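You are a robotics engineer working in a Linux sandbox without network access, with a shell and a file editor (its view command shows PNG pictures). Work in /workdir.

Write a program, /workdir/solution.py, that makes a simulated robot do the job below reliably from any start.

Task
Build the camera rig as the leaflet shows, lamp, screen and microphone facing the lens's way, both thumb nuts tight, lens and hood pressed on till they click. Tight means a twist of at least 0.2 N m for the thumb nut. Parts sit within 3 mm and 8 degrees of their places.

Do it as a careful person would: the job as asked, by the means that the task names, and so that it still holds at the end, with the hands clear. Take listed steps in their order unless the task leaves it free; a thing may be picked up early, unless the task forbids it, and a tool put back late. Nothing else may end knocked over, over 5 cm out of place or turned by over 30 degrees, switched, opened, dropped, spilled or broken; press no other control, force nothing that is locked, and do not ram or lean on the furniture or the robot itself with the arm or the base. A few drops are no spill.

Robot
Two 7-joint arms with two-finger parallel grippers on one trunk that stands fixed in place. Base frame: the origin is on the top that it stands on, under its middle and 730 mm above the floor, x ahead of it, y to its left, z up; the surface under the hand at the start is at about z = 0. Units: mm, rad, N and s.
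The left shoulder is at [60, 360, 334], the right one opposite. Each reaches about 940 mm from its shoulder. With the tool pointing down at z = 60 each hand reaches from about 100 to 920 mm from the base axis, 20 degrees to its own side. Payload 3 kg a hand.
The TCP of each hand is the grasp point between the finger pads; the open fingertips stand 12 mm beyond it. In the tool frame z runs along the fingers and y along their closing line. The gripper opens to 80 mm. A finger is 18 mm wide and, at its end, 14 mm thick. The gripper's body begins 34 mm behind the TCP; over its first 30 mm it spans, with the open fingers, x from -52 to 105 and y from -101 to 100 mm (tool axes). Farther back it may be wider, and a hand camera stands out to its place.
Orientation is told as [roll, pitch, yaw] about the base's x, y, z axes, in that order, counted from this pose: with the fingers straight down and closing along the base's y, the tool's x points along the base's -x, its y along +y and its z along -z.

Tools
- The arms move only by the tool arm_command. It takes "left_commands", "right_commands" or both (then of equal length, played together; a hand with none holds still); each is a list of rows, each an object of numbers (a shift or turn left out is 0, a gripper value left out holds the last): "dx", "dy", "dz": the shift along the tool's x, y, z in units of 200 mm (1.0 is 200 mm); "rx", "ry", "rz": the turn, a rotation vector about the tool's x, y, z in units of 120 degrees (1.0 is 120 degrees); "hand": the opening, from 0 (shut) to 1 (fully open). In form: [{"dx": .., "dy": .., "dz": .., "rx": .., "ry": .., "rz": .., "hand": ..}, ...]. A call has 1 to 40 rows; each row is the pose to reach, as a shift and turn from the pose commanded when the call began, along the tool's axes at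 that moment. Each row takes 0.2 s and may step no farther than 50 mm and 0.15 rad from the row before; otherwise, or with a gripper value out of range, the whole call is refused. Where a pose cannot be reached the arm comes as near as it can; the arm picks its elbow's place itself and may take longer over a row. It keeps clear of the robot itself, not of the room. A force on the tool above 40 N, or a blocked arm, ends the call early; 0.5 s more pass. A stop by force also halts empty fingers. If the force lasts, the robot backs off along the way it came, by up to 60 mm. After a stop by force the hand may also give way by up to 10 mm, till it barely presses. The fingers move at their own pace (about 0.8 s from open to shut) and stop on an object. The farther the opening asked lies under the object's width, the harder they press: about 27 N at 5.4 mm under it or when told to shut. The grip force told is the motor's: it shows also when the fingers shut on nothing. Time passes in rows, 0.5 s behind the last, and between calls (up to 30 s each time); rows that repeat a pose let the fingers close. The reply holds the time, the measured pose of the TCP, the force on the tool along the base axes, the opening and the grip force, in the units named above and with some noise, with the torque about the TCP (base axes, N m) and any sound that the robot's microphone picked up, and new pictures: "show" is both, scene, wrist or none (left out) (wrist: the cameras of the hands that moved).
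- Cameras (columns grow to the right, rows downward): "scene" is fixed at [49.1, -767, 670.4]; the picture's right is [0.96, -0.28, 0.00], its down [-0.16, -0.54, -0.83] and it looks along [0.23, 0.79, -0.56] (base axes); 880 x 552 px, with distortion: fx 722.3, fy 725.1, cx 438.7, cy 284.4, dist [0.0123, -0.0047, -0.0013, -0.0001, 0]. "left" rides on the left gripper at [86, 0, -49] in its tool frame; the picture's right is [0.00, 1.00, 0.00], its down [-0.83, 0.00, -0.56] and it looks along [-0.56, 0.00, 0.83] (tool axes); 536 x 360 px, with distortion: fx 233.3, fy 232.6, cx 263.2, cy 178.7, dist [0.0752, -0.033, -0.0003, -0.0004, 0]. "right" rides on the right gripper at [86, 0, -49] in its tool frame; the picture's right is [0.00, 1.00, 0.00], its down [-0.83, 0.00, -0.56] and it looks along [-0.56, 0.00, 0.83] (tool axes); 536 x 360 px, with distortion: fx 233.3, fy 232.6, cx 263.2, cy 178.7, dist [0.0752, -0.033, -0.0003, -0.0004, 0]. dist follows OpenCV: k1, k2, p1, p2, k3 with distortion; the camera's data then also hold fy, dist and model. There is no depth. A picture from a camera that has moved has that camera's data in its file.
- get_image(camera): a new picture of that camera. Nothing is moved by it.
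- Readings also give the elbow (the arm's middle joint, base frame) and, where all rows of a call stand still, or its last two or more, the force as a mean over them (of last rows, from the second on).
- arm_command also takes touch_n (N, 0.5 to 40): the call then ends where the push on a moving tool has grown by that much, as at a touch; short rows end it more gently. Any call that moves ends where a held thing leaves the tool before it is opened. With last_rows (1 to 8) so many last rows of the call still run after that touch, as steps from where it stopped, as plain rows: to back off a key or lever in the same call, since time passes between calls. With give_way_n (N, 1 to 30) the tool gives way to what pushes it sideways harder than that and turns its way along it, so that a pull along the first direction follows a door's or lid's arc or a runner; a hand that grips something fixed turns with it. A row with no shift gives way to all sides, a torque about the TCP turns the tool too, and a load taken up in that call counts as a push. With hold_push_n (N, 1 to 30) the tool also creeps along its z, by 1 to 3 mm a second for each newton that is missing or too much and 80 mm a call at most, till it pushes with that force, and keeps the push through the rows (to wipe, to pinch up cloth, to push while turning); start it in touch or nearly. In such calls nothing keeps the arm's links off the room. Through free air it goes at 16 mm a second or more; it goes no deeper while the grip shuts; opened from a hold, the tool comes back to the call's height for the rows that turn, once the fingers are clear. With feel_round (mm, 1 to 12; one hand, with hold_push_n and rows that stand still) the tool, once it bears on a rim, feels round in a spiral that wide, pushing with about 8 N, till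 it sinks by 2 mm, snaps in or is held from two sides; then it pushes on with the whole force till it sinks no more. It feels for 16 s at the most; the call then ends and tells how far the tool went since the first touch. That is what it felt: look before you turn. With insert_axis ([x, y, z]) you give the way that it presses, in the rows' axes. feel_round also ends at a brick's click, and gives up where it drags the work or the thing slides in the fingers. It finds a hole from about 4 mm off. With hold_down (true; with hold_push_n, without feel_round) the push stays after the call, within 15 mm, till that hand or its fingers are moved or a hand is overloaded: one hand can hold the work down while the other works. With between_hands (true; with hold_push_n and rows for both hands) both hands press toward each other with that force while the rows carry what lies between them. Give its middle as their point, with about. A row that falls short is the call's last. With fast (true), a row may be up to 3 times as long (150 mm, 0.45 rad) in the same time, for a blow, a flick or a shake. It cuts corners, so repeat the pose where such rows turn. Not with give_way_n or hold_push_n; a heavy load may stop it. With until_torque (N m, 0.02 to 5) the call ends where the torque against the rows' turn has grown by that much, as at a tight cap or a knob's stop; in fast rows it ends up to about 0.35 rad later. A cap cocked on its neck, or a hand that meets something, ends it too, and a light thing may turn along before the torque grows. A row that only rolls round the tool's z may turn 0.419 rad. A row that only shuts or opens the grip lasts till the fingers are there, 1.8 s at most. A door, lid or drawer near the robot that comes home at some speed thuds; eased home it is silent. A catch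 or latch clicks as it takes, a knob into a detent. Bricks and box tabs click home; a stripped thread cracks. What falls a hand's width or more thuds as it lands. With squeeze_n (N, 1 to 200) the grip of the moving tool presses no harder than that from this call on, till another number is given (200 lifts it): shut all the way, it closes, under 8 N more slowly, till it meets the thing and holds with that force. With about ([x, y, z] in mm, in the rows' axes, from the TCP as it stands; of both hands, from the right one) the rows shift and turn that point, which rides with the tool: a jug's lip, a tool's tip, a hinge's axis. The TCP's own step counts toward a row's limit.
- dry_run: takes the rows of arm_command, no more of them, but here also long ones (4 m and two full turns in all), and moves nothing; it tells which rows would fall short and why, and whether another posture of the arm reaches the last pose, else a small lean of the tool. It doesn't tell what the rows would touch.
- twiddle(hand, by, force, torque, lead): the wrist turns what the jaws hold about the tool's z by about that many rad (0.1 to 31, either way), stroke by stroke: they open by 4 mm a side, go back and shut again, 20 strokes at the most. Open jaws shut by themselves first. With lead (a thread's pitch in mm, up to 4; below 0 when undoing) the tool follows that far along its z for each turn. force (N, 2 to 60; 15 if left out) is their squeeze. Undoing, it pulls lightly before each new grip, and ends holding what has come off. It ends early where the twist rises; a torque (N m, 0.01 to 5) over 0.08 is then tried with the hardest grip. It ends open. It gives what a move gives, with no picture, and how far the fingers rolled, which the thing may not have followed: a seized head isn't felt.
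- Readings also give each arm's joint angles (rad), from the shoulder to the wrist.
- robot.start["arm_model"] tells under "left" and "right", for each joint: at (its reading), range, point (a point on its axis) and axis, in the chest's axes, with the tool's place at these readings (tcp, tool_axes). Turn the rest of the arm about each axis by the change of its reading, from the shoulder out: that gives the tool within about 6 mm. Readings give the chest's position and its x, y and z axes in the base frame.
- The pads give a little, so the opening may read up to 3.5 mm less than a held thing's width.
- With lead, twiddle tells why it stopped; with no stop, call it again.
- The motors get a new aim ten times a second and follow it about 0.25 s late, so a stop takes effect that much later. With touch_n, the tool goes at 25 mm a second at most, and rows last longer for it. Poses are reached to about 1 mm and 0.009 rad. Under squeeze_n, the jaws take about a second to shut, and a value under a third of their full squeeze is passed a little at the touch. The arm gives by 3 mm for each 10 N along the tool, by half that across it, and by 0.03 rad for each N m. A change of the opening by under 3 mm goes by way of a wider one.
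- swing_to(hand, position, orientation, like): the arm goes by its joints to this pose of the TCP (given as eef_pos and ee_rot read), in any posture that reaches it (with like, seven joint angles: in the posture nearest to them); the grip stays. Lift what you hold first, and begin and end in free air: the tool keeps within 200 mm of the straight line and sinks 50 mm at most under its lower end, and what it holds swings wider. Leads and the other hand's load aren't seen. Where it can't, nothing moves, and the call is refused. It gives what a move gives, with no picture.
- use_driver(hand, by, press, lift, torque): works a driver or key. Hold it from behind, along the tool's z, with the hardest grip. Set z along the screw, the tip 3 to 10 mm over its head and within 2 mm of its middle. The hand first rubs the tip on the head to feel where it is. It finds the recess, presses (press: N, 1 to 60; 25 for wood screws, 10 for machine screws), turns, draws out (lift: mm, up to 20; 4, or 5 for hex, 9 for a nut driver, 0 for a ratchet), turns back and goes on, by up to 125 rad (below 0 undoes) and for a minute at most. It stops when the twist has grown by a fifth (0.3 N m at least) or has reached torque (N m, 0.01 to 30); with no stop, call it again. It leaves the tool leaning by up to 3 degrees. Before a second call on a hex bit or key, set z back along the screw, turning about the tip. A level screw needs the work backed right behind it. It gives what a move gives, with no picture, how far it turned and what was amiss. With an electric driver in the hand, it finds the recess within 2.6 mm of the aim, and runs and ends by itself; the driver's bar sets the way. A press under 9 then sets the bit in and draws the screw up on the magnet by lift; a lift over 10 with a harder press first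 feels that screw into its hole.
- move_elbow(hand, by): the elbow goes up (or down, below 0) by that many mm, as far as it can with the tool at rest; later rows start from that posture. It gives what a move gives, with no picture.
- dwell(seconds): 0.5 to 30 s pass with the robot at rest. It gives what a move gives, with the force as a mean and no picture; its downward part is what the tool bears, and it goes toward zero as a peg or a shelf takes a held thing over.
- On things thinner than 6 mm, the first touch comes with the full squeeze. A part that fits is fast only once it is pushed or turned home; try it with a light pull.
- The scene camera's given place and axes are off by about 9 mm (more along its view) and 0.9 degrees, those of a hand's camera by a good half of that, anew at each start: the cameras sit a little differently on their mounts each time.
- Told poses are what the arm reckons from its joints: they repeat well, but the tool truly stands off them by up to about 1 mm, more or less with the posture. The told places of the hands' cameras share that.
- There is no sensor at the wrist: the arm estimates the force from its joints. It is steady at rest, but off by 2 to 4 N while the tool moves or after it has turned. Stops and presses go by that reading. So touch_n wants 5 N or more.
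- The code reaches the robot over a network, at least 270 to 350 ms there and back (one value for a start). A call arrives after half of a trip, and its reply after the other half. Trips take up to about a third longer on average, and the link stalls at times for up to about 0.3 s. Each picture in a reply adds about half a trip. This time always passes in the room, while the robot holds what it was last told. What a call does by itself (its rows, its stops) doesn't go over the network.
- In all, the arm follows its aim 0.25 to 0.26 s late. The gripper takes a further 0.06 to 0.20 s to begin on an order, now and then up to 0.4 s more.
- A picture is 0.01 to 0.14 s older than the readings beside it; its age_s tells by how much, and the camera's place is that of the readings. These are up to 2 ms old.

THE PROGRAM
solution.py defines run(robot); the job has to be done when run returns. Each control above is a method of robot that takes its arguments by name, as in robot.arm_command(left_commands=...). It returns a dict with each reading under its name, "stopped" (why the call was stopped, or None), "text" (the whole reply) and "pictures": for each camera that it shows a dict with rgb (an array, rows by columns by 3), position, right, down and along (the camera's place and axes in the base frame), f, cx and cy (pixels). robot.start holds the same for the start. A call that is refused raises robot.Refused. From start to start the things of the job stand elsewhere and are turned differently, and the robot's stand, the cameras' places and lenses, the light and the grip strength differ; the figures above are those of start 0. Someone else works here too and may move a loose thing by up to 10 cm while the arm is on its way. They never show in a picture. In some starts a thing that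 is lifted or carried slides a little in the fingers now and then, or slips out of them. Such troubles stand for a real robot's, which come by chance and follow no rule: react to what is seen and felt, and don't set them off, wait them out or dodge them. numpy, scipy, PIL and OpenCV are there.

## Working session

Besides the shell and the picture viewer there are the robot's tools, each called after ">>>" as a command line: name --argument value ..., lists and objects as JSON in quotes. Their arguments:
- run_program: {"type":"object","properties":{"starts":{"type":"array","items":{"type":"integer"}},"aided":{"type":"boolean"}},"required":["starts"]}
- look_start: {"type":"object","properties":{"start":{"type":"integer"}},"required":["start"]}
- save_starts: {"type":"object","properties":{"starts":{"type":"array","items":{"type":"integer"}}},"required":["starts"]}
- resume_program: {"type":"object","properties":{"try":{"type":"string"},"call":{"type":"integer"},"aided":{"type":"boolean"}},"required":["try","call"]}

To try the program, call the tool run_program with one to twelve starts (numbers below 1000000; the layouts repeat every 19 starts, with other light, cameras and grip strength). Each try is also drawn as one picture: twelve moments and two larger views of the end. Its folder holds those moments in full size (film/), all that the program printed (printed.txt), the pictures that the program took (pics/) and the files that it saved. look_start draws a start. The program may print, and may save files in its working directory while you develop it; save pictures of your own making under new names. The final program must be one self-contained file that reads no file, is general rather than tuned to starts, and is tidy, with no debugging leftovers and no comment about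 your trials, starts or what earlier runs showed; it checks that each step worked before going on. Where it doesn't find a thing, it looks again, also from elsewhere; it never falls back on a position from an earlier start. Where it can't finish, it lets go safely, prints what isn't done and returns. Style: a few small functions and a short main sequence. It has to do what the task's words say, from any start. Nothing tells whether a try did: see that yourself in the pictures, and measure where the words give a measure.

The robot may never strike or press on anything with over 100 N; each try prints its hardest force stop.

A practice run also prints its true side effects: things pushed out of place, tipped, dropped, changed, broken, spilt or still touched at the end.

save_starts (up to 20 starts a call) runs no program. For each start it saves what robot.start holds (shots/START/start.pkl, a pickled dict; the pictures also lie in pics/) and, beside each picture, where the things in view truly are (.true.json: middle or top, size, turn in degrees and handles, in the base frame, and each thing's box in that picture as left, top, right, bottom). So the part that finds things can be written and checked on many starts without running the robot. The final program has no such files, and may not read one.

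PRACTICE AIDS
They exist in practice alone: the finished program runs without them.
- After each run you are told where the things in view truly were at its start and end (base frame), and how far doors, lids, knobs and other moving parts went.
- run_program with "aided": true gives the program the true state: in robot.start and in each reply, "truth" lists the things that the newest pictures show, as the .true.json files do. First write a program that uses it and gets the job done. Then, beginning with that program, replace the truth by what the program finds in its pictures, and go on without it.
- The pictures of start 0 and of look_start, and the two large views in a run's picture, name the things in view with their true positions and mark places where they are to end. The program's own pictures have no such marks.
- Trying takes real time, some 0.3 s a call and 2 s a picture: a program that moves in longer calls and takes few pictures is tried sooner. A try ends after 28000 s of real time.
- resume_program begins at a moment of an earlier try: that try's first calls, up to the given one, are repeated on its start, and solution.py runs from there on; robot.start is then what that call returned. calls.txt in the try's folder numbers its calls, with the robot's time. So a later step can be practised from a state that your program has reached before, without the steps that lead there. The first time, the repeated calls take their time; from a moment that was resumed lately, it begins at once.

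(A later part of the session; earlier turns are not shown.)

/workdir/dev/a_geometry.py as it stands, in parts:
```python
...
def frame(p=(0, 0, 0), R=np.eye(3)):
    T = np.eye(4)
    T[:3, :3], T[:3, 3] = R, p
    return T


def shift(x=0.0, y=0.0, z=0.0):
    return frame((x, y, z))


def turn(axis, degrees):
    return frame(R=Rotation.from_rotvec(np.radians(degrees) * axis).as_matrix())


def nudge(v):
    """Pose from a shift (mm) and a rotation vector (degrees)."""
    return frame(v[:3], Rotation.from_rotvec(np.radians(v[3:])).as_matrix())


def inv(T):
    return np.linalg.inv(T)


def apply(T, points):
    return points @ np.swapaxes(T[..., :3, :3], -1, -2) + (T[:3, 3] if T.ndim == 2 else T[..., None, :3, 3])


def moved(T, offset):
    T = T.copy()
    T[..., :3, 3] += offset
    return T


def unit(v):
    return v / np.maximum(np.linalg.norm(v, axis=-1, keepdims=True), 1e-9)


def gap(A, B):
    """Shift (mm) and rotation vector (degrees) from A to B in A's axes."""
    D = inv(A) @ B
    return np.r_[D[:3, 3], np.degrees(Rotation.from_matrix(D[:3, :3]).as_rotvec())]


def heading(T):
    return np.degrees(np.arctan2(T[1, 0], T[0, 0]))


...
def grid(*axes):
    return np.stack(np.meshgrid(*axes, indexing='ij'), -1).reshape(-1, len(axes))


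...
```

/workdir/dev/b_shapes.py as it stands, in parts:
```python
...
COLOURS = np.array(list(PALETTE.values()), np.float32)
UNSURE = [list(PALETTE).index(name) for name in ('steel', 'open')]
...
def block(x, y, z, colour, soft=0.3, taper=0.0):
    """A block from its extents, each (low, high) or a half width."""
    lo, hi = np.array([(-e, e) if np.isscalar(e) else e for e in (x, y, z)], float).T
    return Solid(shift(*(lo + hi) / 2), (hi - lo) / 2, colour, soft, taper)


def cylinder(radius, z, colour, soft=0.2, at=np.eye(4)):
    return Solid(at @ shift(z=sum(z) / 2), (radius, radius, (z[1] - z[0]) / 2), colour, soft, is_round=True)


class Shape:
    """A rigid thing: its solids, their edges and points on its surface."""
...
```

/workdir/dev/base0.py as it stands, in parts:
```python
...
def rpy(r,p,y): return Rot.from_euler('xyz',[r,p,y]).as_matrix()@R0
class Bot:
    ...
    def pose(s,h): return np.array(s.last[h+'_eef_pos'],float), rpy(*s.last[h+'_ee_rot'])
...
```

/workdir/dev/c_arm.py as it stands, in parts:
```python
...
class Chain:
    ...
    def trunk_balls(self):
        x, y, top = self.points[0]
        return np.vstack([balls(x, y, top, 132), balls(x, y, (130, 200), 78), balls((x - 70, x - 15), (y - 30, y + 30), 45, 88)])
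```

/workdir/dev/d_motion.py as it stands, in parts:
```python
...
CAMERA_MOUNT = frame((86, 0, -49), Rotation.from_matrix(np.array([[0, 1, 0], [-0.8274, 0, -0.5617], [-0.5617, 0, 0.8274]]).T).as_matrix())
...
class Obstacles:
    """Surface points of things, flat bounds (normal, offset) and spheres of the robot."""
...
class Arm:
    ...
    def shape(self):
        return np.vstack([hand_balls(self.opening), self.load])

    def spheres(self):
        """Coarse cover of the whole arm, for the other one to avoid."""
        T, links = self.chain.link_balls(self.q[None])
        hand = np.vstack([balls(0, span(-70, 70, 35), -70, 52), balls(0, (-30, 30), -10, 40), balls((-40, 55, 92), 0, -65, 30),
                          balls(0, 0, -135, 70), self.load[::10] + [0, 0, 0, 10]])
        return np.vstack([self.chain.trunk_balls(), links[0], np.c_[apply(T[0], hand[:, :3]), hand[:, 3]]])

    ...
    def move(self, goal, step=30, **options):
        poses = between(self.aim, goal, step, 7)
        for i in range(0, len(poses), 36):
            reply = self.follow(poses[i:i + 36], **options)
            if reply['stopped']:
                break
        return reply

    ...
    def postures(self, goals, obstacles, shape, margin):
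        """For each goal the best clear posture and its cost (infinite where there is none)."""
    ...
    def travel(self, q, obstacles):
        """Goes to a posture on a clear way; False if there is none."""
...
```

View /workdir/v/a.png

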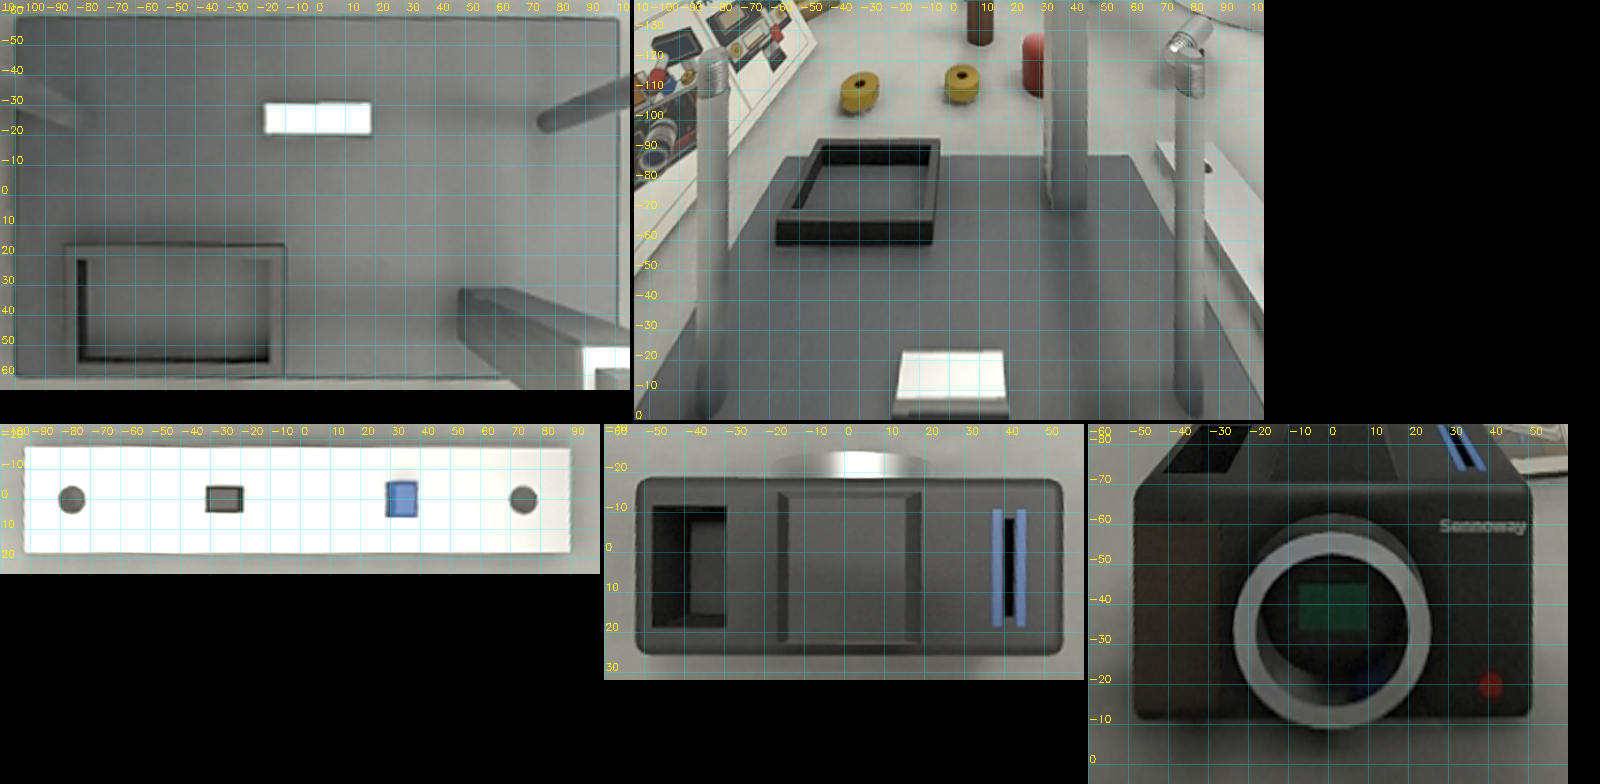

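```bash
cd /workdir; cat > dev/e_vision.py <<'EOF'
from b_shapes import *
from d_motion import *
# ---------------------------------------------------------------- fitting shapes to pictures

LYING_FREE = np.array([20, 20, 0, 0, 0, 20.0])


class Thing:
    """A shape at a pose."""

    def __init__(self, name, shape, pose):
        self.name, self.shape, self.pose = name, shape, pose

    @property
    def centre(self):
        return apply(self.pose, self.shape.centre)

    def points(self):
        return apply(self.pose, self.shape.points)

    def cast(self, origin, rays):
        t, colour, normal = self.shape.cast(apply(inv(self.pose), origin), rays @ self.pose[:3, :3])
        return t, colour, normal @ self.pose[:3, :3].T


class View:
    """A picture of a hand camera, with its colours scaled so that the table is 1."""

    def __init__(self, picture, arm, hidden=np.zeros((0, 4))):
        self.arm, self.tool, self.opening, self.error = arm, arm.pose, arm.opening, np.eye(4)
        self.focal, self.middle = np.array([picture['f'], picture['fy']]), np.array([picture['cx'], picture['cy']])
        self.k1, self.k2, self.p1, self.p2 = picture['dist'][:4]
        rgb = picture['rgb'].astype(np.float32)
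        self.size = np.array(rgb.shape[1::-1])
        self.mask = self.outline_mask(hidden)
        self.image = rgb / table_colour(rgb, self.mask)

    @property
    def camera(self):
        return self.tool @ self.arm.mount @ self.error

    def pixels(self, c):
        """Pixels of points given in the camera's frame."""
        depth = np.maximum(c[..., 2], 5)
        x, y = np.clip(c[..., 0] / depth, -1.3, 1.3), np.clip(c[..., 1] / depth, -1.0, 1.0)
        r = x * x + y * y
        gain = 1 + r * (self.k1 + self.k2 * r) + 2 * (self.p1 * y + self.p2 * x)
        return np.stack([x * gain + self.p2 * r, y * gain + self.p1 * r], -1) * self.focal + self.middle

    def project(self, points):
        return self.pixels(apply(inv(self.camera), points))

    def outline_mask(self, hidden):
        """Which pixels are free of the fingers and of the hidden spheres."""
        mask = np.ones(self.size[::-1], np.uint8)
        for points in finger_hulls(self.opening):
            cv2.fillConvexPoly(mask, cv2.convexHull(self.pixels(apply(inv(self.arm.mount), points)).astype(np.int32)), 0)
        for centre, radius in zip(apply(inv(self.camera), hidden[:, :3]), hidden[:, 3]):
            rim = centre + radius * unit(grid(*[(-1, -0.4, 0.4, 1)] * 3))
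            if rim[:, 2].min() > 5:
                cv2.fillConvexPoly(mask, cv2.convexHull(self.pixels(rim).astype(np.int32)), 0)
        mask[:3], mask[-3:], mask[:, :3], mask[:, -3:] = 0, 0, 0, 0
        return mask > 0

    def index(self, pixels):
        u = np.clip(np.rint(pixels).astype(int), 0, self.size - 1)
        return u[..., 1], u[..., 0]

    def sample(self, pixels, image=None):
        u = pixels.astype(np.float32)
        return cv2.remap(self.image if image is None else image, u[..., 0], u[..., 1], cv2.INTER_LINEAR, borderMode=cv2.BORDER_REPLICATE)


def finger_hulls(opening):
    pad = grid((-10, 10), (-1, 15.5), (-7, 13))
    shank = np.vstack([grid((-10, 10), (8, 18), (-5,)), grid((-11.5, 11.5), (15, 27.5), (-30,))])
    root = grid((-12, 12), (0, 28), (-27, -40))
    return [(p + [0, opening / 2, 0]) * [1, side, 1] for p in (pad, shank, root) for side in (1, -1)]


def table_colour(rgb, mask):
    """The usual colour of the smooth, grey, bright part of a picture."""
    soft = cv2.GaussianBlur(rgb, (0, 0), 2)
    grey = soft.mean(2)
    rough = cv2.dilate(grey, np.ones((9, 9))) - cv2.erode(grey, np.ones((9, 9)))
    plain = mask & (rough < 0.08 * grey) & (np.ptp(soft, axis=2) < 0.3 * grey)
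    plain = plain if plain.sum() > 500 else mask
    return np.median(soft[plain & (grey >= np.percentile(grey[plain], 35))], 0)


def trace(things, origin, rays):
    """Distance (in ray lengths), colour and normal of what the rays meet first; the table if nothing else."""
    t = np.where(rays[:, 2] < -1e-6, (origin[2] + 1) / np.maximum(-rays[:, 2], 1e-6), 1e3)
    colour, normal, ways = np.zeros(len(rays), int), np.tile(Z, (len(rays), 1)), unit(rays)
    for thing in things:
        near = np.flatnonzero(np.linalg.norm(np.cross(ways, thing.centre - origin), axis=1) < thing.shape.radius + 1)
        if len(near):
            hit = thing.cast(origin, rays[near])
            first = hit[0] < t[near]
            for old, new in zip((t, colour, normal), hit):
                old[near[first]] = new[first]
    return t, colour, normal


def shaded(colour, normal):
    return COLOURS[colour] * (0.68 + 0.32 * np.maximum(normal[:, 2:], -0.5))


def facing_edges(shape, eye):
    """Points (shape's frame) where its edges appear from eye, their tangents, and whether they lie on its outline."""
    core, tangent, a, b, radius, side = np.split(shape.edges, (3, 6, 9, 12, 13), 1)
    sight = unit(eye - core)
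    towards = np.c_[(a * sight).sum(1), (b * sight).sum(1)]
    across, middle = unit(np.cross(tangent, sight)), unit(a + b)
    across *= np.where(side != 0, side, np.sign((across * middle).sum(1, keepdims=True)))
    outline = (towards.min(1) < 0.05) | (side[:, 0] != 0)
    shown = ((towards.max(1) > 0) | (side[:, 0] != 0)) & (np.abs((tangent * sight).sum(1)) < 0.97)
    return core + radius * np.where(outline[:, None], across, middle), tangent, shown


class Match:
    """Where a picture shows the edges of a thing, looked for within reach pixels of where its pose puts them."""

    def __init__(self, view, thing, others, reach, most=400):
        self.view, self.thing = view, thing
        eye = view.camera[:3, 3]
        points, tangent, shown = facing_edges(thing.shape, apply(inv(thing.pose), eye))
        world, tangent = apply(thing.pose, points), tangent @ thing.pose[:3, :3].T
        keep = np.flatnonzero(shown & view.mask[view.index(view.project(world))])
        keep = keep[np.unique(np.linspace(0, len(keep) - 1, min(most, len(keep))).astype(int))]
        rays = world[keep] - eye
        distance = np.linalg.norm(rays, axis=1)
        aside = unit(np.cross(tangent[keep], rays)) * (0.9 * distance / view.focal[0])[:, None]
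        t, colour, normal = trace([thing, *others], eye, np.vstack([rays, rays + aside, rays - aside]))
        t, colour, look = t.reshape(3, -1), colour.reshape(3, -1), shaded(colour, normal).reshape(3, -1, 3)
        step = look[1] - look[2]
        unsure = np.isin(colour[1:], UNSURE).any(0)
        distinct = (colour[1] != colour[2]) | (np.linalg.norm(np.diff(normal.reshape(3, -1, 3)[1:], axis=0)[0], axis=1) > 0.5)
        good = distinct & ((1 - t[0]) * distance < 1.0) & ((1 - t[1:].min(0)) * distance < 12)
        self.index = keep[good]
        self.points, self.step, self.unsure = points[self.index], step[good], unsure[good]
        self.expected = np.clip(np.linalg.norm(self.step, axis=1) / 0.3, 0.3, 1)
        self.pixels = view.project(world[self.index])
        along = unit(view.project(world[self.index] + 0.2 * tangent[self.index]) - self.pixels)
        self.normals = along[:, ::-1] * [-1, 1]
        self.normals *= np.sign(((view.project((world[keep] + aside)[good]) - self.pixels) * self.normals).sum(1))[:, None]
        self.offsets, self.weights = self.search(along, reach) if good.any() else np.zeros((2, 0))
        self.targets = (self.pixels * self.normals).sum(1) + self.offsets

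    def search(self, along, reach):
        s = np.arange(-2 * int(reach) - 6, 2 * int(reach) + 7) / 2
        line = self.pixels[:, None] + s[:, None] * self.normals[:, None]
        profile = sum(self.view.sample(line + k * along[:, None]) for k in (-1, 0, 1)) / 3
        slope = 2 * ndimage.gaussian_filter1d(profile, 1.3, axis=1, order=1)
        strength = np.linalg.norm(slope, axis=2)
        agree = (slope * unit(self.step)[:, None]).sum(2) / (strength + 1e-6)
        sure = (~self.unsure * np.clip(np.linalg.norm(self.step, axis=1) / 0.12, 0, 1))[:, None]
        clarity = strength ** 2 / (strength ** 2 + 0.04 ** 2) * (1 - sure * (1 - np.clip(agree + 0.2, 0, 1)))
        peak = (strength >= np.roll(strength, 1, 1)) & (strength > np.roll(strength, -1, 1)) & (np.abs(s) <= reach)
        k = (peak * clarity * strength ** 0.3 * np.exp(-(s / reach) ** 2)).argmax(1).clip(1, len(s) - 2)
        n = np.arange(len(k))
        before, at, after = strength[n, k - 1], strength[n, k], strength[n, k + 1]
        fine = np.clip((before - after) / np.minimum(2 * (before - 2 * at + after), -1e-9), -0.5, 0.5)
        return s[k] + fine / 2, clarity[n, k] * peak[n, k] * self.expected

    def linear(self):
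        """The points, how far (pixels) each is from its edge, and the change of that for a shift of the point."""
        camera, world = self.view.camera, apply(self.thing.pose, self.points)
        c = apply(inv(camera), world)
        level = (self.view.pixels(c + np.vstack([0 * X, 0.01 * np.eye(3)])[:, None]) * self.normals).sum(2)
        return world, self.targets - level[0], (level[1:] - level[0]).T / 0.01 @ camera[:3, :3].T

    def support(self, tolerance=1.0):
        """How much of the expected edge is there, and how much is expected."""
        return (self.weights * np.exp(-0.5 * (self.linear()[1] / tolerance) ** 2)).sum(), self.expected.sum()


def twist_rows(world, gradient, pivot):
    R = pivot[:3, :3]
    return np.c_[gradient @ R, np.radians(np.cross(world - pivot[:3, 3], gradient) @ R)]


def adjust(matches, freedom, scale, rounds=3):
    """Moves things, camera mounts and single views (the keys of freedom) so that the matched edges fall into place.

    freedom gives the spread (mm, degrees) that each may have about its pivot, as (pivot, spread).
    Returns the remaining spread of each.
    """
    column = {key: 6 * i for i, key in enumerate(freedom)}
    spread = np.concatenate([s for _, s in freedom.values()]) + 1e-6
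    for _ in range(rounds):
        H, b = np.diag(spread ** -2.0), np.zeros(len(spread))
        for match in matches:
            world, miss, gradient = match.linear()
            view, thing = match.view, match.thing
            weight = match.weights / (1 + (miss / scale) ** 2) ** 2 / 0.6 ** 2
            keys = [k for k in (thing, view.arm, view) if k in freedom]
            J = np.hstack([twist_rows(world, gradient, freedom[k][0]) if k is thing else -twist_rows(world, gradient, view.camera) for k in keys])
            at = np.concatenate([column[k] + np.arange(6) for k in keys])
            H[np.ix_(at, at)] += J.T @ (J * weight[:, None])
            b[at] += J.T @ (miss * weight)
        for key in freedom:
            if isinstance(key, View):
                at = column[key] + np.arange(6)
                b[at] -= gap(np.eye(4), key.error) / spread[at] ** 2
        covariance = np.linalg.inv(H)
        for (key, (pivot, _)), step in zip(freedom.items(), (covariance @ b).reshape(-1, 6)):
            if isinstance(key, Thing):
                key.pose = pivot @ nudge(step) @ inv(pivot) @ key.pose
            elif isinstance(key, View):
                key.error = key.error @ nudge(step)
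            else:
                key.mount = key.mount @ nudge(step)
    return dict(zip(freedom, np.sqrt(np.diag(covariance)).reshape(-1, 6)))


def fit(thing, views, others, reaches=(5, 3, 2), spread=LYING_FREE, pivot=None, most=400):
    """Draws a thing's pose onto its edges in the views. Returns the share of its edges that is then borne out."""
    others = [o for o in others if o is not thing]
    for reach in reaches:
        matches = [m for m in (Match(view, thing, others, reach, most) for view in views) if len(m.index)]
        if not matches:
            return 0.0
        adjust(matches, {thing: (frame(thing.centre) if pivot is None else pivot, spread)}, 0.45 * reach)
    found, expected = np.sum([m.support() for m in matches], 0)
    return found / (expected + 5)
EOF
cat > dev/devlib.py <<'EOF'
import sys; sys.path.insert(0,'/workdir/dev')
from e_vision import *
import b_shapes, pickle, time, glob, json
from PIL import Image
class FakeArm:
    def __init__(s,side,mount=CAMERA_MOUNT): s.side=side; s.mount=mount; s.opening=80
def mkview(arm,pic,pose,opening=80,hidden=np.zeros((0,4))):
    arm.pose=pose if isinstance(pose,np.ndarray) else frame(*pose); arm.opening=opening
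    v=View(pic,arm,hidden); v.rgb=pic['rgb']; return v
def overlay(view,things,others=(),target=None,half=None,n=300,reach=2,gam=.6):
    c=view.project(things[0].centre if target is None else np.array(target,float))
    if half is None: half=things[0].shape.radius*1.05
    d=np.linalg.norm(view.camera[:3,3]-(things[0].centre if target is None else target)); h=half/d*233*1.1; s=n/2/h
    M=np.array([[-s,0,n/2+s*c[0]],[0,-s,n/2+s*c[1]]])
    im=cv2.warpAffine(np.clip(view.image*.45,0,1),M,(n,n),flags=cv2.INTER_CUBIC); im=(255*np.clip(im,0,1)**gam).astype(np.uint8)
    for t in things:
        m=Match(view,t,[o for o in list(others)+list(things) if o is not t],reach,2000)
        for p,o,w in zip(m.pixels,m.offsets,m.weights/np.maximum(m.expected,1e-6)):
            q=M@np.r_[p,1]
            cv2.circle(im,(int(q[0]*8),int(q[1]*8)),6,(0,255,0) if w>.3 and abs(o)<.6 else (255,255,0) if w>.3 else (255,0,255),-1,8,3)
    return im
def sheet(ims,cols,name='/workdir/v/a.png'):
    ims=list(ims)
    while len(ims)%cols: ims.append(ims[0]*0)
    Image.fromarray(np.vstack([np.hstack(ims[i:i+cols]) for i in range(0,len(ims),cols)])).save(name)
def paramfit(build,P,thing,views,others,reaches=(4,3,2,2,1.5),spread=LYING_FREE,prior=3.):
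    """fit dict of numbers P of build(**P) and the pose"""
    keys=list(P); P0=dict(P)
    for reach in reaches:
        thing.shape=build(**P); ms=[m for m in (Match(v,thing,[o for o in others if o is not thing],reach,3000) for v in views) if len(m.index)]
        alt=[]
        for k in keys:
            for e in(1e-3,-1e-3):
                s=build(**{**P,k:P[k]+e})
                if len(s.edges)==len(thing.shape.edges): alt.append((s,e)); break
            else: alt.append((thing.shape,1))
        J=[];r=[];w=[]; piv=frame(thing.centre)
        for m in ms:
            world,miss,g=m.linear(); eye=apply(inv(thing.pose),m.view.camera[:3,3])
            cols=[(((facing_edges(s,eye)[0][m.index]-m.points)/e).clip(-3,3)@thing.pose[:3,:3].T*g).sum(1) for s,e in alt]
            J.append(np.c_[twist_rows(world,g,piv),np.array(cols).T.reshape(len(g),-1)]); r.append(miss); w.append(m.weights)
        J,r,w=np.vstack(J),np.concatenate(r),np.concatenate(w); sp=np.r_[spread+1e-6,np.full(len(keys),prior)]
        x=np.zeros(len(sp)); off=np.r_[np.zeros(6),[P[k]-P0[k] for k in keys]]
        for it in range(6):
            ww=w/(1+((r-J@x)/(.45*reach))**2)**2/.36
            C=np.linalg.inv(J.T@(J*ww[:,None])+np.diag(sp**-2.)); x=C@(J.T@(r*ww)-off/sp**2)
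        thing.pose=piv@nudge(x[:6])@inv(piv)@thing.pose
        for k,d in zip(keys,x[6:]): P[k]=float(P[k]+d)
    thing.shape=build(**P); sd=np.sqrt(np.diag(C))[6:]
    return ' '.join(f'{k}={P[k]:.2f}'+(f'(±{s:.1f})' if s>.15 else '') for k,s in zip(keys,sd))
EOF
cat > dev/model9.py <<'EOF'
from devlib import *
FRONT=turn(X,90)
def base(h=10,by=-25,bx=17.5,bw=5.5,bh=16,rx=76,ry=-25,rr=4,rh=118,tx=-48,ty=37,tl=35,tw=21,twall=4,th=20,px=56,py=40,pw=9,ph=127,gx=7,gy=5,gh=137):
    return Shape(block(100,60,(0,h),'slate',1.5),block(bx+.8,(by-bw-.8,by+bw+.8),(h,bh-1.5),'steel',0),block(bx+.8,(by-bw-.8,by+bw+.8),(bh-1.5,bh),'steel',0,1),
      *[cylinder(rr,(h,rh),'steel',.8,shift(s*rx,ry)) for s in(1,-1)],
      *[block((tx-tl,tx+tl),sorted((ty+s*tw,ty+s*(tw-twall))),(h,th),'black',0) for s in(1,-1)],
      *[block(sorted((tx+s*tl,tx+s*(tl-twall))),(ty-tw+twall,ty+tw-twall),(h,th),'black',0) for s in(1,-1)],
      block((px-pw,px+pw),(py-pw,py+pw),(h,ph),'steel',1),block((px-gx,px+gx),(py-gy,py+gy),(ph,gh-1.5),'steel',0),block((px-gx,px+gx),(py-gy,py+gy),(gh-1.5,gh),'steel',0,1),step=20)
def camera(w=55,d=22.5,h=64,R=24,r=18.5,rz=33,ry=7,wx=-41.5,wl=9.5,wd=15.5,wy=0,sx=41,sw=1.5,sl=12.5,lw=4,ll=15,hx=18,hy=19,hh=78,ht=4):
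    at=shift(0,-d,rz)@FRONT
    return Shape(block(w,d,(0,h),'black',3),block(hx,hy,(h,hh),'black',0,ht),cylinder(R,(0,ry),'steel',0,at),cylinder(r,(ry-.1,ry+.05),'open',0,at),
      block((wx-wl,wx+wl),(wy-wd,wy+wd),(h-.1,h+.05),'hole',0),block((sx-sw,sx+sw),sl,(h-.1,h+.1),'hole',0),
      block((sx-lw,sx-sw),ll,(h-.1,h+.05),'blue',0),block((sx+sw,sx+lw),ll,(h-.1,h+.05),'blue',0),step=20)
def peg(x,y,z,col,at=(0,0)):
    X_=(at[0]-x,at[0]+x);Y_=(at[1]-y,at[1]+y)
    return block(X_,Y_,(z[0],z[1]-1.5),col,0),block(X_,Y_,(z[1]-1.5,z[1]),col,0,1)
def bar(l=92,w=18,h=8,hx=76,hr=4.5,ax=-24,al=6,aw=4.5,ah=18,bx=35,bl=5,bw=6,bh=20):
    return Shape(block(l,w,(0,h),'steel',.5),*[cylinder(hr,(h-.1,h+.05),'black',0,shift(s*hx)) for s in(1,-1)],*peg(al,aw,(h,ah),'black',(ax,0)),*peg(bl,bw,(h,bh),'blue',(bx,0)),step=20)
def plate(l=35,w=20,h=13,pl=16,pw=5,ph=21): return Shape(block(l,w,(0,h),'red',1),*peg(pl,pw,(h,ph),'steel'),step=20)
def mount(l=10,w=12,h=22,pl=4.5,pw=6,ph=34): return Shape(block(l,w,(0,h),'blue',2),*peg(pl,pw,(h,ph),'black'),step=20)
def card(t=1.1,w=12,z=37,hl=13,hw=19,hh=17): return Shape(block(t,w,(5,z),'blue',.2),block(hl,hw,(0,hh),'wood',.5),step=20)
def filt(t=1.5,w=25,z=63,hl=33,hw=13,hh=17): return Shape(block(w,t,(5,z),'amber',.2),block(hl,hw,(0,hh),'wood',.5),step=20)
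def bank(l=30,w=16,h=40): return Shape(block(l,w,(0,h),'beige',1),step=20)
def battery(l=9,w=15,h=42): return Shape(block(l,w,(0,h),'green',1),step=20)
def nut(r=13.3,h=14,i=4): return Shape(cylinder(r,(0,h),'gold',0),cylinder(i,(h-.1,h+.05),'hole',0),step=20)
def grip(r=14,h=91,i=4.4): return Shape(cylinder(r,(0,h),'brown',0),cylinder(i,(h-.1,h+.05),'hole',0),step=20)
def hood(R=26,h=22,i=23,r=24.5,s=9): return Shape(cylinder(r,(0,s),'black',0),cylinder(R,(s,h),'black',0),cylinder(i,(h-.1,h+.05),'open',0),step=20)
def lens(R=23,a=10,b=44,h=52,r=21,g=17,m=18,b0=37,b1=39): return Shape(cylinder(m,(0,a),'black',0),cylinder(R,(a,b),'black',0),cylinder(R+.1,(b0,b1),'blue',0),cylinder(r,(b,h),'black',.5),cylinder(g,(h-.1,h+.05),'navy',0),step=20)
def monitor(l=42,w=9.7,h=62,sl=37,s0=12,s1=57): return Shape(block(l,w,(0,h),'black',2),block(sl,(-w-.3,-w+.1),(s0,s1),'navy',0),step=20)
def wind(r=15,h=39,s=6): return Shape(cylinder(r,(0,h),'red',s),step=20)
def mic(r=9,z=26,y0=-44,y1=34,fl=8,fw=9,fh=18): return Shape(cylinder(r,(y0,y1),'steel',1,shift(0,0,z)@turn(X,-90)),block(fl,fw,(0,fh),'black',.5),step=20)
def lamp(l=28,y0=-7,y1=14,h=52,gy=-14,gh=36,gx=24): return Shape(block(l,(y0,y1),(0,h),'white',1),*[block(sorted((s*l,s*gx)),(gy,y0),(0,gh),'white',.3) for s in(1,-1)],step=20)
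def defaults(f): return dict(zip(f.__code__.co_varnames,f.__defaults__))
x=np.load('/workdir/dev/cal9r.npy'); arm=FakeArm('right',CAMERA_MOUNT@nudge(np.r_[x[3:],np.degrees(x[:3])]))
D=pickle.load(open('/workdir/runs/006_start9/views_right.pkl','rb'))+pickle.load(open('/workdir/runs/005_start9/views.pkl','rb'))[:6]
V=[mkview(arm,d['pic'],d['pose']) for d in D]
at=lambda x,y,a: shift(x,y)@turn(Z,a)
spec=dict(base=(base,at(399,-77,180)),camera=(camera,at(461,130,-98)@shift(0,3.5)),bar=(bar,at(259,-60,89)),plate=(plate,at(340,294,120)),mount=(mount,at(364,151,-104)),card=(card,at(465,252,-62)),
  filt=(filt,at(579,-329,-116)),bank=(bank,at(251,-395,12)),battery=(battery,at(673,190,-89)),nut=(nut,at(475,-193,0)),nut2=(nut,at(398,-203,0)),grip=(grip,at(387,-370,0)),grip2=(grip,at(381,-279,0)),hood=(hood,at(520,355,0)),lens=(lens,at(88,145,0)),
  monitor=(monitor,at(154,22,-13+180)),wind=(wind,at(334,-212,0)),mic=(mic,at(201,-232,130)),lamp=(lamp,at(125,-118,-45)))
TH={k:Thing(k,f(),T) for k,(f,T) in spec.items()}; PR={k:defaults(f) for k,(f,T) in spec.items()}
def near(t,dmax=330): return [v for v in V if np.linalg.norm(v.camera[:3,3]-t.centre)<dmax+t.shape.radius and v.mask[v.index(v.project(t.centre))]]
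if __name__=='__main__':
    t0=time.time(); al=list(TH.values())
    for rnd in range(3):
        for k,t in TH.items():
            vs=near(t)
            if rnd==0: fit(t,vs,al,(8,5,4))
            s=paramfit(spec[k][0],PR[k],t,vs,al,(4,3,2) if rnd==0 else (2,1.5))
            if rnd==2: print(k,len(vs),t.pose[:2,3].round(1),heading(t.pose).round(1),round(fit(t,vs,al,(2,)),2),s)
        ms=[m for m in (Match(v,t,[o for o in al if o is not t],2) for t in al for v in near(t,400)) if len(m.index)]
        fr={t:(frame(t.centre),LYING_FREE) for t in al}; fr[arm]=(None,np.full(6,3.)); fr.update({v:(None,np.array([.4]*3+[.08]*3)) for v in V})
        adjust(ms,fr,.7,5); E=np.array([gap(np.eye(4),v.error) for v in V])
        print(round(time.time()-t0),gap(CAMERA_MOUNT,arm.mount).round(2),E.std(0).round(2))
    pickle.dump((PR,{k:t.pose for k,t in TH.items()},arm.mount,[v.error for v in V]),open('/workdir/dev/model9.pkl','wb'))
EOF
cd dev; python3 model9.py
```

```text
14 [-5.06  5.   -3.86 -0.32  0.11  0.36] [0.18 0.2  0.21 0.05 0.04 0.06]
22 [-5.01  4.96 -3.9  -0.33  0.11  0.35] [0.17 0.19 0.21 0.05 0.04 0.06]
base 29 [398.9 -77. ] -179.8 0.75 h=14.02 by=-25.13 bx=16.92 bw=5.05 bh=21.71 rx=76.07 ry=-25.10 rr=3.98 rh=118.82 tx=-45.03 ty=35.81 tl=34.85 tw=20.81 twall=4.35 th=25.96 px=55.03 py=37.93 pw=8.87 ph=125.17 gx=6.03 gy=4.51 gh=136.70
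camera 25 [464.7 129.4] -97.8 0.83 w=54.56 d=22.93 h=64.45 R=24.51 r=19.14 rz=33.35 ry=7.03 wx=-42.02 wl=11.38 wd=15.30 wy=0.01 sx=39.92 sw=1.61 sl=12.27 lw=4.10 ll=14.57 hx=17.89 hy=20.72 hh=78.33 ht=4.84
bar 19 [259.1 -60.3] 89.1 0.85 l=91.82 w=17.86 h=7.92 hx=75.99 hr=4.58 ax=-23.97 al=5.92 aw=4.41 ah=19.71 bx=34.08 bl=4.44 bw=5.95 bh=19.68
plate 12 [340.  293.9] 120.0 0.85 l=35.00 w=20.00 h=11.96 pl=16.08 pw=5.03 ph=20.61
mount 11 [364.4 150.7] -104.6 0.84 l=9.97 w=11.90 h=22.24 pl=4.48 pw=5.99 ph=33.82
card 17 [465.1 251.7] -62.3 0.78 t=1.14 w=11.96 z=37.17 hl=14.89 hw=20.03 hh=15.68
filt 7 [ 578.4 -328.9] -115.8 0.77 t=0.05 w=25.35 z=63.42 hl=31.94 hw=15.20 hh=17.57
bank 4 [ 251.2 -395.1] 12.1 0.74 l=30.26 w=16.28 h=39.76
battery 6 [671.  190.1] -89.7 0.51 l=9.17 w=12.03(±0.5) h=40.48(±0.2)
nut 17 [ 474.7 -193.6] -85.1 0.79 r=13.54 h=14.15 i=4.03
nut2 15 [ 398. -203.] -113.4 0.79 r=13.55 h=14.09 i=4.07
grip 6 [ 387.1 -369.8] 33.1 0.88 r=13.90 h=91.02 i=4.23
grip2 15 [ 381.  -278.8] -38.9 0.9 r=13.89 h=91.05 i=4.26
hood 13 [522.1 344.3] 55.1 0.25 R=26.03 h=24.99 i=23.43 r=21.52 s=10.41(±0.3)
lens 3 [ 89.5 141.6] -25.5 0.66 R=24.01 a=6.72 b=44.01 h=52.39 r=20.70 g=16.95 m=13.90(±3.0) b0=37.96 b1=40.47
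monitor 8 [153.8  21.6] 166.6 0.61 l=42.03 w=10.00 h=62.16 sl=39.36(±0.2) s0=2.29(±0.2) s1=58.10(±0.2)
wind 14 [ 334.4 -212. ] 13.2 0.71 r=14.38 h=32.86 s=-0.16(±0.2)
mic 8 [ 198.5 -234.4] 130.1 0.8 r=8.54 z=25.50 y0=-39.42 y1=36.71(±0.3) fl=8.60 fw=8.82 fh=20.08(±0.2)
lamp 5 [ 126.7 -120.3] -46.7 0.2 l=27.30(±0.2) y0=-10.55(±1.8) y1=17.34(±1.7) h=49.58 gy=-13.80(±1.7) gh=35.99(±3.0) gx=24.00(±3.0)
32 [-4.99  4.94 -3.92 -0.34  0.1   0.35] [0.19 0.19 0.23 0.05 0.04 0.06]
```

```bash
cd /workdir/dev; cat > /tmp/m2.py <<'EOF'
import sys; sys.path.insert(0,'/workdir/dev')
from model9 import *
PR,PO,arm.mount,ER=pickle.load(open('/workdir/dev/model9.pkl','rb'))
for v,e in zip(V,ER): v.error=e
for k,t in TH.items(): t.shape=spec[k][0](**PR[k]); t.pose=PO[k]
al=list(TH.values())
def redo(k,T,f=None,reaches=(4,3,2,2,1.5),**kw):
    f=f or spec[k][0]; P={**defaults(f),**kw}; t=TH[k]; t.shape=f(**P); t.pose=t.pose if T is None else T; vs=near(t,400); fit(t,vs,al,(8,5,4))
    s=paramfit(f,P,t,vs,al,reaches); print(k,len(vs),t.pose[:2,3].round(1),heading(t.pose).round(1),round(fit(t,vs,al,(2,)),2),s)
    vs.sort(key=lambda v:np.linalg.norm(v.camera[:3,3]-t.centre)); return vs
if __name__=='__main__':
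    ims=[]
    for k,T,kw in(('hood',at(520,353,0),{}),('lamp',at(124,-121,45),{}),('mic',None,{}),('lens',None,{}),('monitor',None,{}),('wind',None,{})):
        vs=redo(k,T,**kw); ims+=[overlay(v,[TH[k]],al,n=260) for v in vs[:3]]
    sheet(ims,6)
EOF
python3 /tmp/m2.py
```

```text
hood 15 [520.6 361. ] -45.0 0.79 R=26.82 h=22.04 i=23.16 r=25.27 s=7.69(±0.2)
lamp 10 [ 123.  -119.8] 50.6 0.68 l=27.82 y0=-8.70(±1.7) y1=13.35(±1.7) h=51.68 gy=-11.63(±1.7) gh=34.97(±0.3) gx=26.41
mic 15 [ 198.4 -234.4] 130.0 0.81 r=8.63 z=25.34 y0=-39.33 y1=36.32(±0.2) fl=8.63 fw=8.82 fh=20.12
lens 4 [ 89.4 141.6] -108.2 0.65 R=24.05 a=6.82(±0.2) b=43.88 h=52.35 r=20.90 g=16.92 m=18.00(±3.0) b0=37.99 b1=40.51
monitor 13 [153.7  21.6] 166.7 0.58 l=42.04 w=10.01 h=62.12 sl=39.48(±0.2) s0=14.21(±0.2) s1=58.21
wind 21 [ 334.3 -212.1] 34.0 0.73 r=14.40 h=32.71 s=-0.09(±0.2)
```

View /workdir/v/a.png

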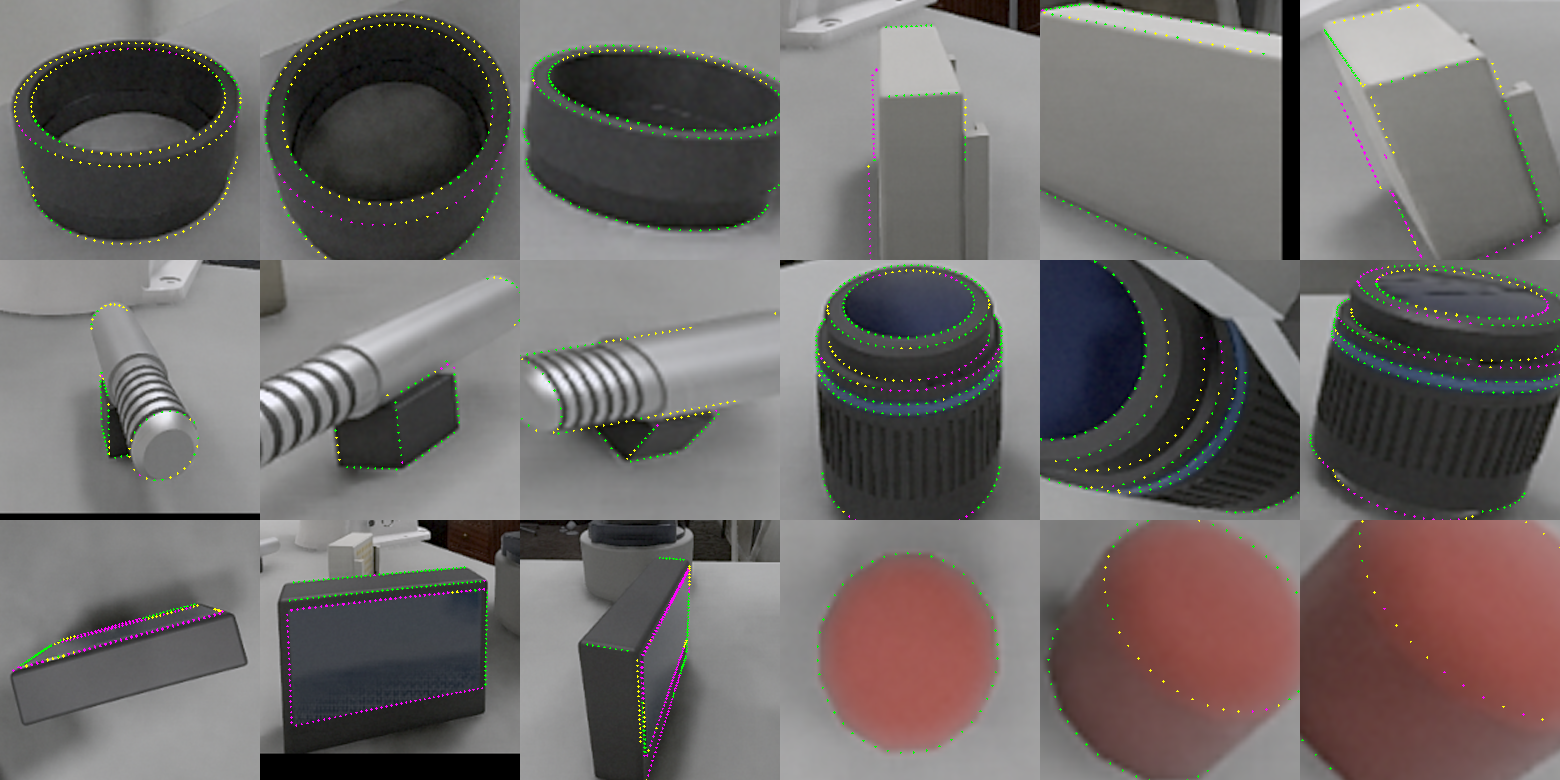

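```bash
cd /workdir/dev
python3 - <<'EOF'
from devlib import *
from base0 import rpy
def cam(p): return frame(p['position'],Rotation.from_matrix(np.array([p['right'],p['down'],p['along']]).T).as_matrix())
D=pickle.load(open('/workdir/runs/006_start9/views_right.pkl','rb'))
G=np.array([gap(CAMERA_MOUNT,inv(d['pose'])@cam(d['pic'])) for d in D]); print(G.mean(0).round(3),G.std(0).round(3))
for h in('left','right'):
    G=[]
    for s in range(19):
        d=pickle.load(open(f'/workdir/shots/{s}/start.pkl','rb'))
        G.append(gap(CAMERA_MOUNT,inv(frame(d[h+'_eef_pos'],rpy(*d[h+'_ee_rot'])))@cam(d['pictures'][h])))
    print(np.mean(G,0).round(3),np.std(G,0).round(3))
print((CAMERA_MOUNT@nudge(np.mean(G,0))).round(4))
EOF
```

```text
[ 0.14  -0.233  0.005 -0.033  0.004 -0.048] [0.438 0.295 0.367 0.071 0.066 0.075]
[ 0.046 -0.351  0.733 -0.04   0.007 -0.025] [0.457 0.397 0.238 0.067 0.044 0.079]
[ 0.067 -0.177  0.27  -0.027  0.001 -0.008] [0.489 0.413 0.787 0.065 0.049 0.079]
[[ 1.00000e-04 -8.27100e-01 -5.62100e-01  8.59950e+01]
 [ 1.00000e+00  1.00000e-04  0.00000e+00  6.66000e-02]
 [ 1.00000e-04 -5.62100e-01  8.27100e-01 -4.86773e+01]
 [ 0.00000e+00  0.00000e+00  0.00000e+00  1.00000e+00]]
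```

```bash
cd /workdir/dev; cat > /tmp/m3.py <<'EOF'
import sys; sys.path.insert(0,'/tmp')
from m2 import *
def cam(p): return frame(p['position'],Rotation.from_matrix(np.array([p['right'],p['down'],p['along']]).T).as_matrix())
redo('hood',at(520,353,0)); 
good=[t for t in al if t.name not in('lamp','wind','mic','battery')]
for mode in('eef','pic'):
    for v,d in zip(V,D):
        if mode=='pic':
            c=v.camera; v.tool=cam(d['pic'])@inv(CAMERA_MOUNT); v.error=inv(v.tool@arm.mount)@c
    for it in range(3):
        ms=[m for m in (Match(v,t,[o for o in al if o is not t],2) for t in good for v in near(t,400)) if len(m.index)]
        fr={t:(frame(t.centre),LYING_FREE) for t in good}; fr[arm]=(None,np.full(6,3.)); fr.update({v:(None,np.array([.6]*3+[.12]*3)) for v in V})
        adjust(ms,fr,.7,5)
    E=np.array([gap(np.eye(4),v.error) for v in V]); print(mode,gap(CAMERA_MOUNT,arm.mount).round(2),E.std(0).round(2))
    if mode=='eef':
        G=np.array([gap(v.tool@CAMERA_MOUNT,cam(d['pic'])) for v,d in zip(V,D)]); print([np.corrcoef(G[:,i],E[:,i])[0,1].round(2) for i in range(6)])
        print(np.c_[G[:12],E[:12]].round(2))
EOF
python3 /tmp/m3.py
```

```text
hood 15 [520.6 361. ] -45.0 0.79 R=26.82 h=22.04 i=23.16 r=25.27 s=7.69(±0.2)
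eef [-4.97  4.9  -3.89 -0.35  0.11  0.34] [0.26 0.22 0.28 0.06 0.04 0.06]
[np.float64(0.01), np.float64(0.31), np.float64(0.07), np.float64(0.09), np.float64(-0.09), np.float64(0.08)]
[[-0.3  -0.41 -0.31 -0.07 -0.01 -0.1  -0.13 -0.02  0.04 -0.03  0.03  0.04]
 [ 0.87 -0.13  0.1   0.01  0.04  0.01 -0.21 -0.09 -0.2  -0.08  0.05  0.07]
 [ 0.04  0.02  0.59 -0.05  0.14  0.11  0.02 -0.18 -0.17 -0.08  0.02 -0.02]
 [-0.52  0.28  0.01 -0.09  0.01 -0.04 -0.06  0.41 -0.23  0.11 -0.01 -0.03]
 [ 0.13 -0.19 -0.16 -0.09  0.04 -0.13 -0.02  0.03  0.06 -0.1   0.04  0.03]
 [ 0.54 -0.26  0.73  0.02  0.08  0.04 -0.17 -0.04 -0.16 -0.05  0.05 -0.02]
 [-0.55  0.09  0.43 -0.12  0.01  0.1  -0.05  0.13 -0.37 -0.03 -0.07 -0.03]
 [-0.56 -0.04 -0.05 -0.12 -0.01 -0.05  0.02  0.18 -0.06  0.08 -0.07 -0.01]
 [-0.04 -0.52  0.1  -0.07 -0.06 -0.04  0.    0.03 -0.    0.    0.05  0.05]
 [-0.67  0.17  0.33 -0.11  0.03  0.02 -0.11  0.25 -0.06  0.09 -0.04  0.  ]
 [ 0.51  0.04 -0.05  0.05 -0.   -0.08 -0.46  0.03 -0.24 -0.03  0.05 -0.01]
 [ 0.8  -0.42  0.06  0.02  0.01 -0.   -0.16 -0.25 -0.19 -0.08  0.05  0.05]]
pic [-5.01  4.95 -4.02 -0.32  0.14  0.38] [0.31 0.2  0.28 0.08 0.06 0.07]
```

```bash
cd /workdir; cat > dev/survey0.py <<'EOF'
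from e_vision import *
import pickle,time
def camera_at(p,yaw,dip):
    return shift(*p)@turn(Z,yaw)@turn(Y,dip-55.8)@TOOL_DOWN@shift(*-CAMERA_MOUNT[:3,3])
SURVEY=[((430,340,400),25,80),((270,300,400),0,88),((250,80,400),-35,88),((420,-20,400),-60,75),((430,200,385),-45,50),((400,60,370),0,40),((440,-40,400),55,55),((430,130,400),85,80)]
POST=np.array([[x,y,z] for x in(-45,0,60) for y in(-45,0,45) for z in range(0,900,15)],float)
def survey(robot):
    arms=[Arm(robot,s) for s in('left','right')]; out=[]
    for a in arms: a.move(moved(a.pose,(0,0,max(0,400-a.pose[2,3]))))
    def go(a,T):
        o=arms[1-arms.index(a)]; ob=Obstacles(POST,np.array([[0,0,1,272.],[0,-1,0,-600]]),o.spheres())
        ob.bounds=ob.bounds[:1]
        q,c=a.postures(T[None],ob,a.shape(),5)
        if not np.isfinite(c[0]): print('no posture',a.side,T[:3,3].round()); return False
        if not a.travel(q[0],ob): print('no path',a.side,T[:3,3].round()); return False
        return True
    sign={'left':1,'right':-1}
    park=lambda a: go(a,shift(330,sign[a.side]*430,480)@TOOL_DOWN)
    park(arms[1])
    for a in arms:
        s=sign[a.side]; o=arms[1-arms.index(a)]
        for (x,y,z),yaw,dip in SURVEY:
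            if go(a,camera_at((x,s*y,z),s*yaw,dip)):
                out.append(dict(side=a.side,pic=robot.get_image(camera=a.side)['pictures'][a.side],pose=a.pose,q=a.q,hidden=np.vstack([o.spheres(),a.chain.trunk_balls()])))
        park(a)
    pickle.dump(out,open('survey.pkl','wb'))
EOF
cat > solution.py <<'EOF'
import sys; sys.path.insert(0,'/workdir/dev')
from survey0 import *
def run(robot):
    t=time.time(); survey(robot); print(time.time()-t)
EOF
```

```text
(no output)
```

>>> run_program --starts '[15,2]'

```text
start 15: the program ran to its end; ended at 58 s after 37 calls; force stops 0; side effects: none; picture: runs/007_start15/film.png
truly, at the start (base frame, mm): rig baseplate middle [308.0, 253.0, 69.0], turned 97.0 degrees; release plate middle [433.0, 309.0, 11.0], turned -102.0 degrees; video camera middle [410.0, 448.0, 39.0], turned -114.0 degrees; camera battery middle [242.0, 539.0, 21.0], turned 63.0 degrees; memory card middle [513.0, 549.0, 21.0], turned -71.0 degrees; side grip middle [434.0, -10.0, 45.0], turned -139.0 degrees; side grip middle [184.0, 37.0, 45.0], turned -98.0 degrees; bridge bar middle [211.0, 408.0, 10.0], turned 0.0 degrees; video lamp middle [274.0, 89.0, 26.0], turned -49.0 degrees; amber filter middle [540.0, -38.0, 34.0], turned -78.0 degrees; shock mount middle [100.0, 193.0, 17.0], turned 128.0 degrees; microphone middle [620.0, -28.0, 18.0], turned 33.0 degrees; windscreen middle [462.0, -187.0, 20.0], turned 0.0 degrees; monitor middle [169.0, 498.0, 31.0], turned 144.0 degrees; power bank middle [298.0, 4.0, 20.0], turned -38.0 degrees; thumb nut middle [189.0, 329.0, 7.0], turned 37.0 degrees
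truly, at the end (base frame, mm): rig baseplate middle [308.0, 253.0, 69.0], turned 97.0 degrees; release plate middle [433.0, 309.0, 11.0], turned -102.0 degrees; video camera middle [410.0, 448.0, 39.0], turned -114.0 degrees; camera battery middle [242.0, 539.0, 21.0], turned 63.0 degrees; side grip middle [434.0, -10.0, 45.0], turned -139.0 degrees; side grip middle [184.0, 37.0, 45.0], turned -98.0 degrees; bridge bar middle [211.0, 408.0, 10.0], turned 0.0 degrees; video lamp middle [274.0, 89.0, 26.0], turned -49.0 degrees; amber filter middle [540.0, -38.0, 34.0], turned -78.0 degrees; shock mount middle [100.0, 193.0, 17.0], turned 128.0 degrees; microphone middle [620.0, -28.0, 18.0], turned 33.0 degrees; windscreen middle [462.0, -187.0, 20.0], turned 0.0 degrees; power bank middle [298.0, 4.0, 20.0], turned -38.0 degrees; thumb nut middle [189.0, 329.0, 7.0], turned 37.0 degrees; thumb nut middle [118.0, 20.0, 7.0], turned 81.0 degrees; camera lens middle [167.0, 231.0, 26.0], turned 65.0 degrees
58.53903889656067

start 2: the program ran to its end; ended at 54 s after 37 calls; force stops 0; side effects: none; picture: runs/007_start2/film.png
truly, at the start (base frame, mm): rig baseplate middle [410.0, -50.0, 69.0], turned -90.0 degrees; release plate middle [294.0, 183.0, 11.0], turned 15.0 degrees; video camera middle [474.0, 136.0, 39.0], turned -101.0 degrees; camera battery middle [502.0, -63.0, 21.0], turned 15.0 degrees; memory card middle [462.0, 273.0, 21.0], turned -89.0 degrees; side grip middle [456.0, -461.0, 45.0], turned -26.0 degrees; side grip middle [306.0, -375.0, 45.0], turned -55.0 degrees; bridge bar middle [245.0, -14.0, 10.0], turned 108.0 degrees; amber filter middle [451.0, -354.0, 34.0], turned -69.0 degrees; shock mount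 middle [321.0, -266.0, 17.0], turned 137.0 degrees; microphone middle [501.0, -185.0, 18.0], turned 1.0 degrees; windscreen middle [637.0, -412.0, 20.0], turned 151.0 degrees; power bank middle [257.0, -210.0, 20.0], turned 86.0 degrees; thumb nut middle [245.0, -312.0, 7.0], turned -71.0 degrees; thumb nut middle [273.0, -144.0, 7.0], turned -26.0 degrees; camera lens middle [385.0, 218.0, 26.0], turned -72.0 degrees
truly, at the end (base frame, mm): rig baseplate middle [410.0, -50.0, 69.0], turned -90.0 degrees; release plate middle [294.0, 183.0, 11.0], turned 15.0 degrees; video camera middle [474.0, 136.0, 39.0], turned -101.0 degrees; camera battery middle [502.0, -63.0, 21.0], turned 15.0 degrees; memory card middle [462.0, 273.0, 21.0], turned -89.0 degrees; side grip middle [456.0, -461.0, 45.0], turned -26.0 degrees; side grip middle [306.0, -375.0, 45.0], turned -55.0 degrees; bridge bar middle [245.0, -14.0, 10.0], turned 108.0 degrees; amber filter middle [451.0, -354.0, 34.0], turned -69.0 degrees; shock mount middle [321.0, -266.0, 17.0], turned 137.0 degrees; microphone middle [501.0, -185.0, 18.0], turned 1.0 degrees; windscreen middle [637.0, -412.0, 20.0], turned 151.0 degrees; monitor middle [141.0, 245.0, 31.0], turned 39.0 degrees; power bank middle [257.0, -210.0, 20.0], turned 86.0 degrees; thumb nut middle [245.0, -312.0, 7.0], turned -71.0 degrees; thumb nut middle [273.0, -144.0, 7.0], turned -26.0 degrees
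51.10348892211914
```

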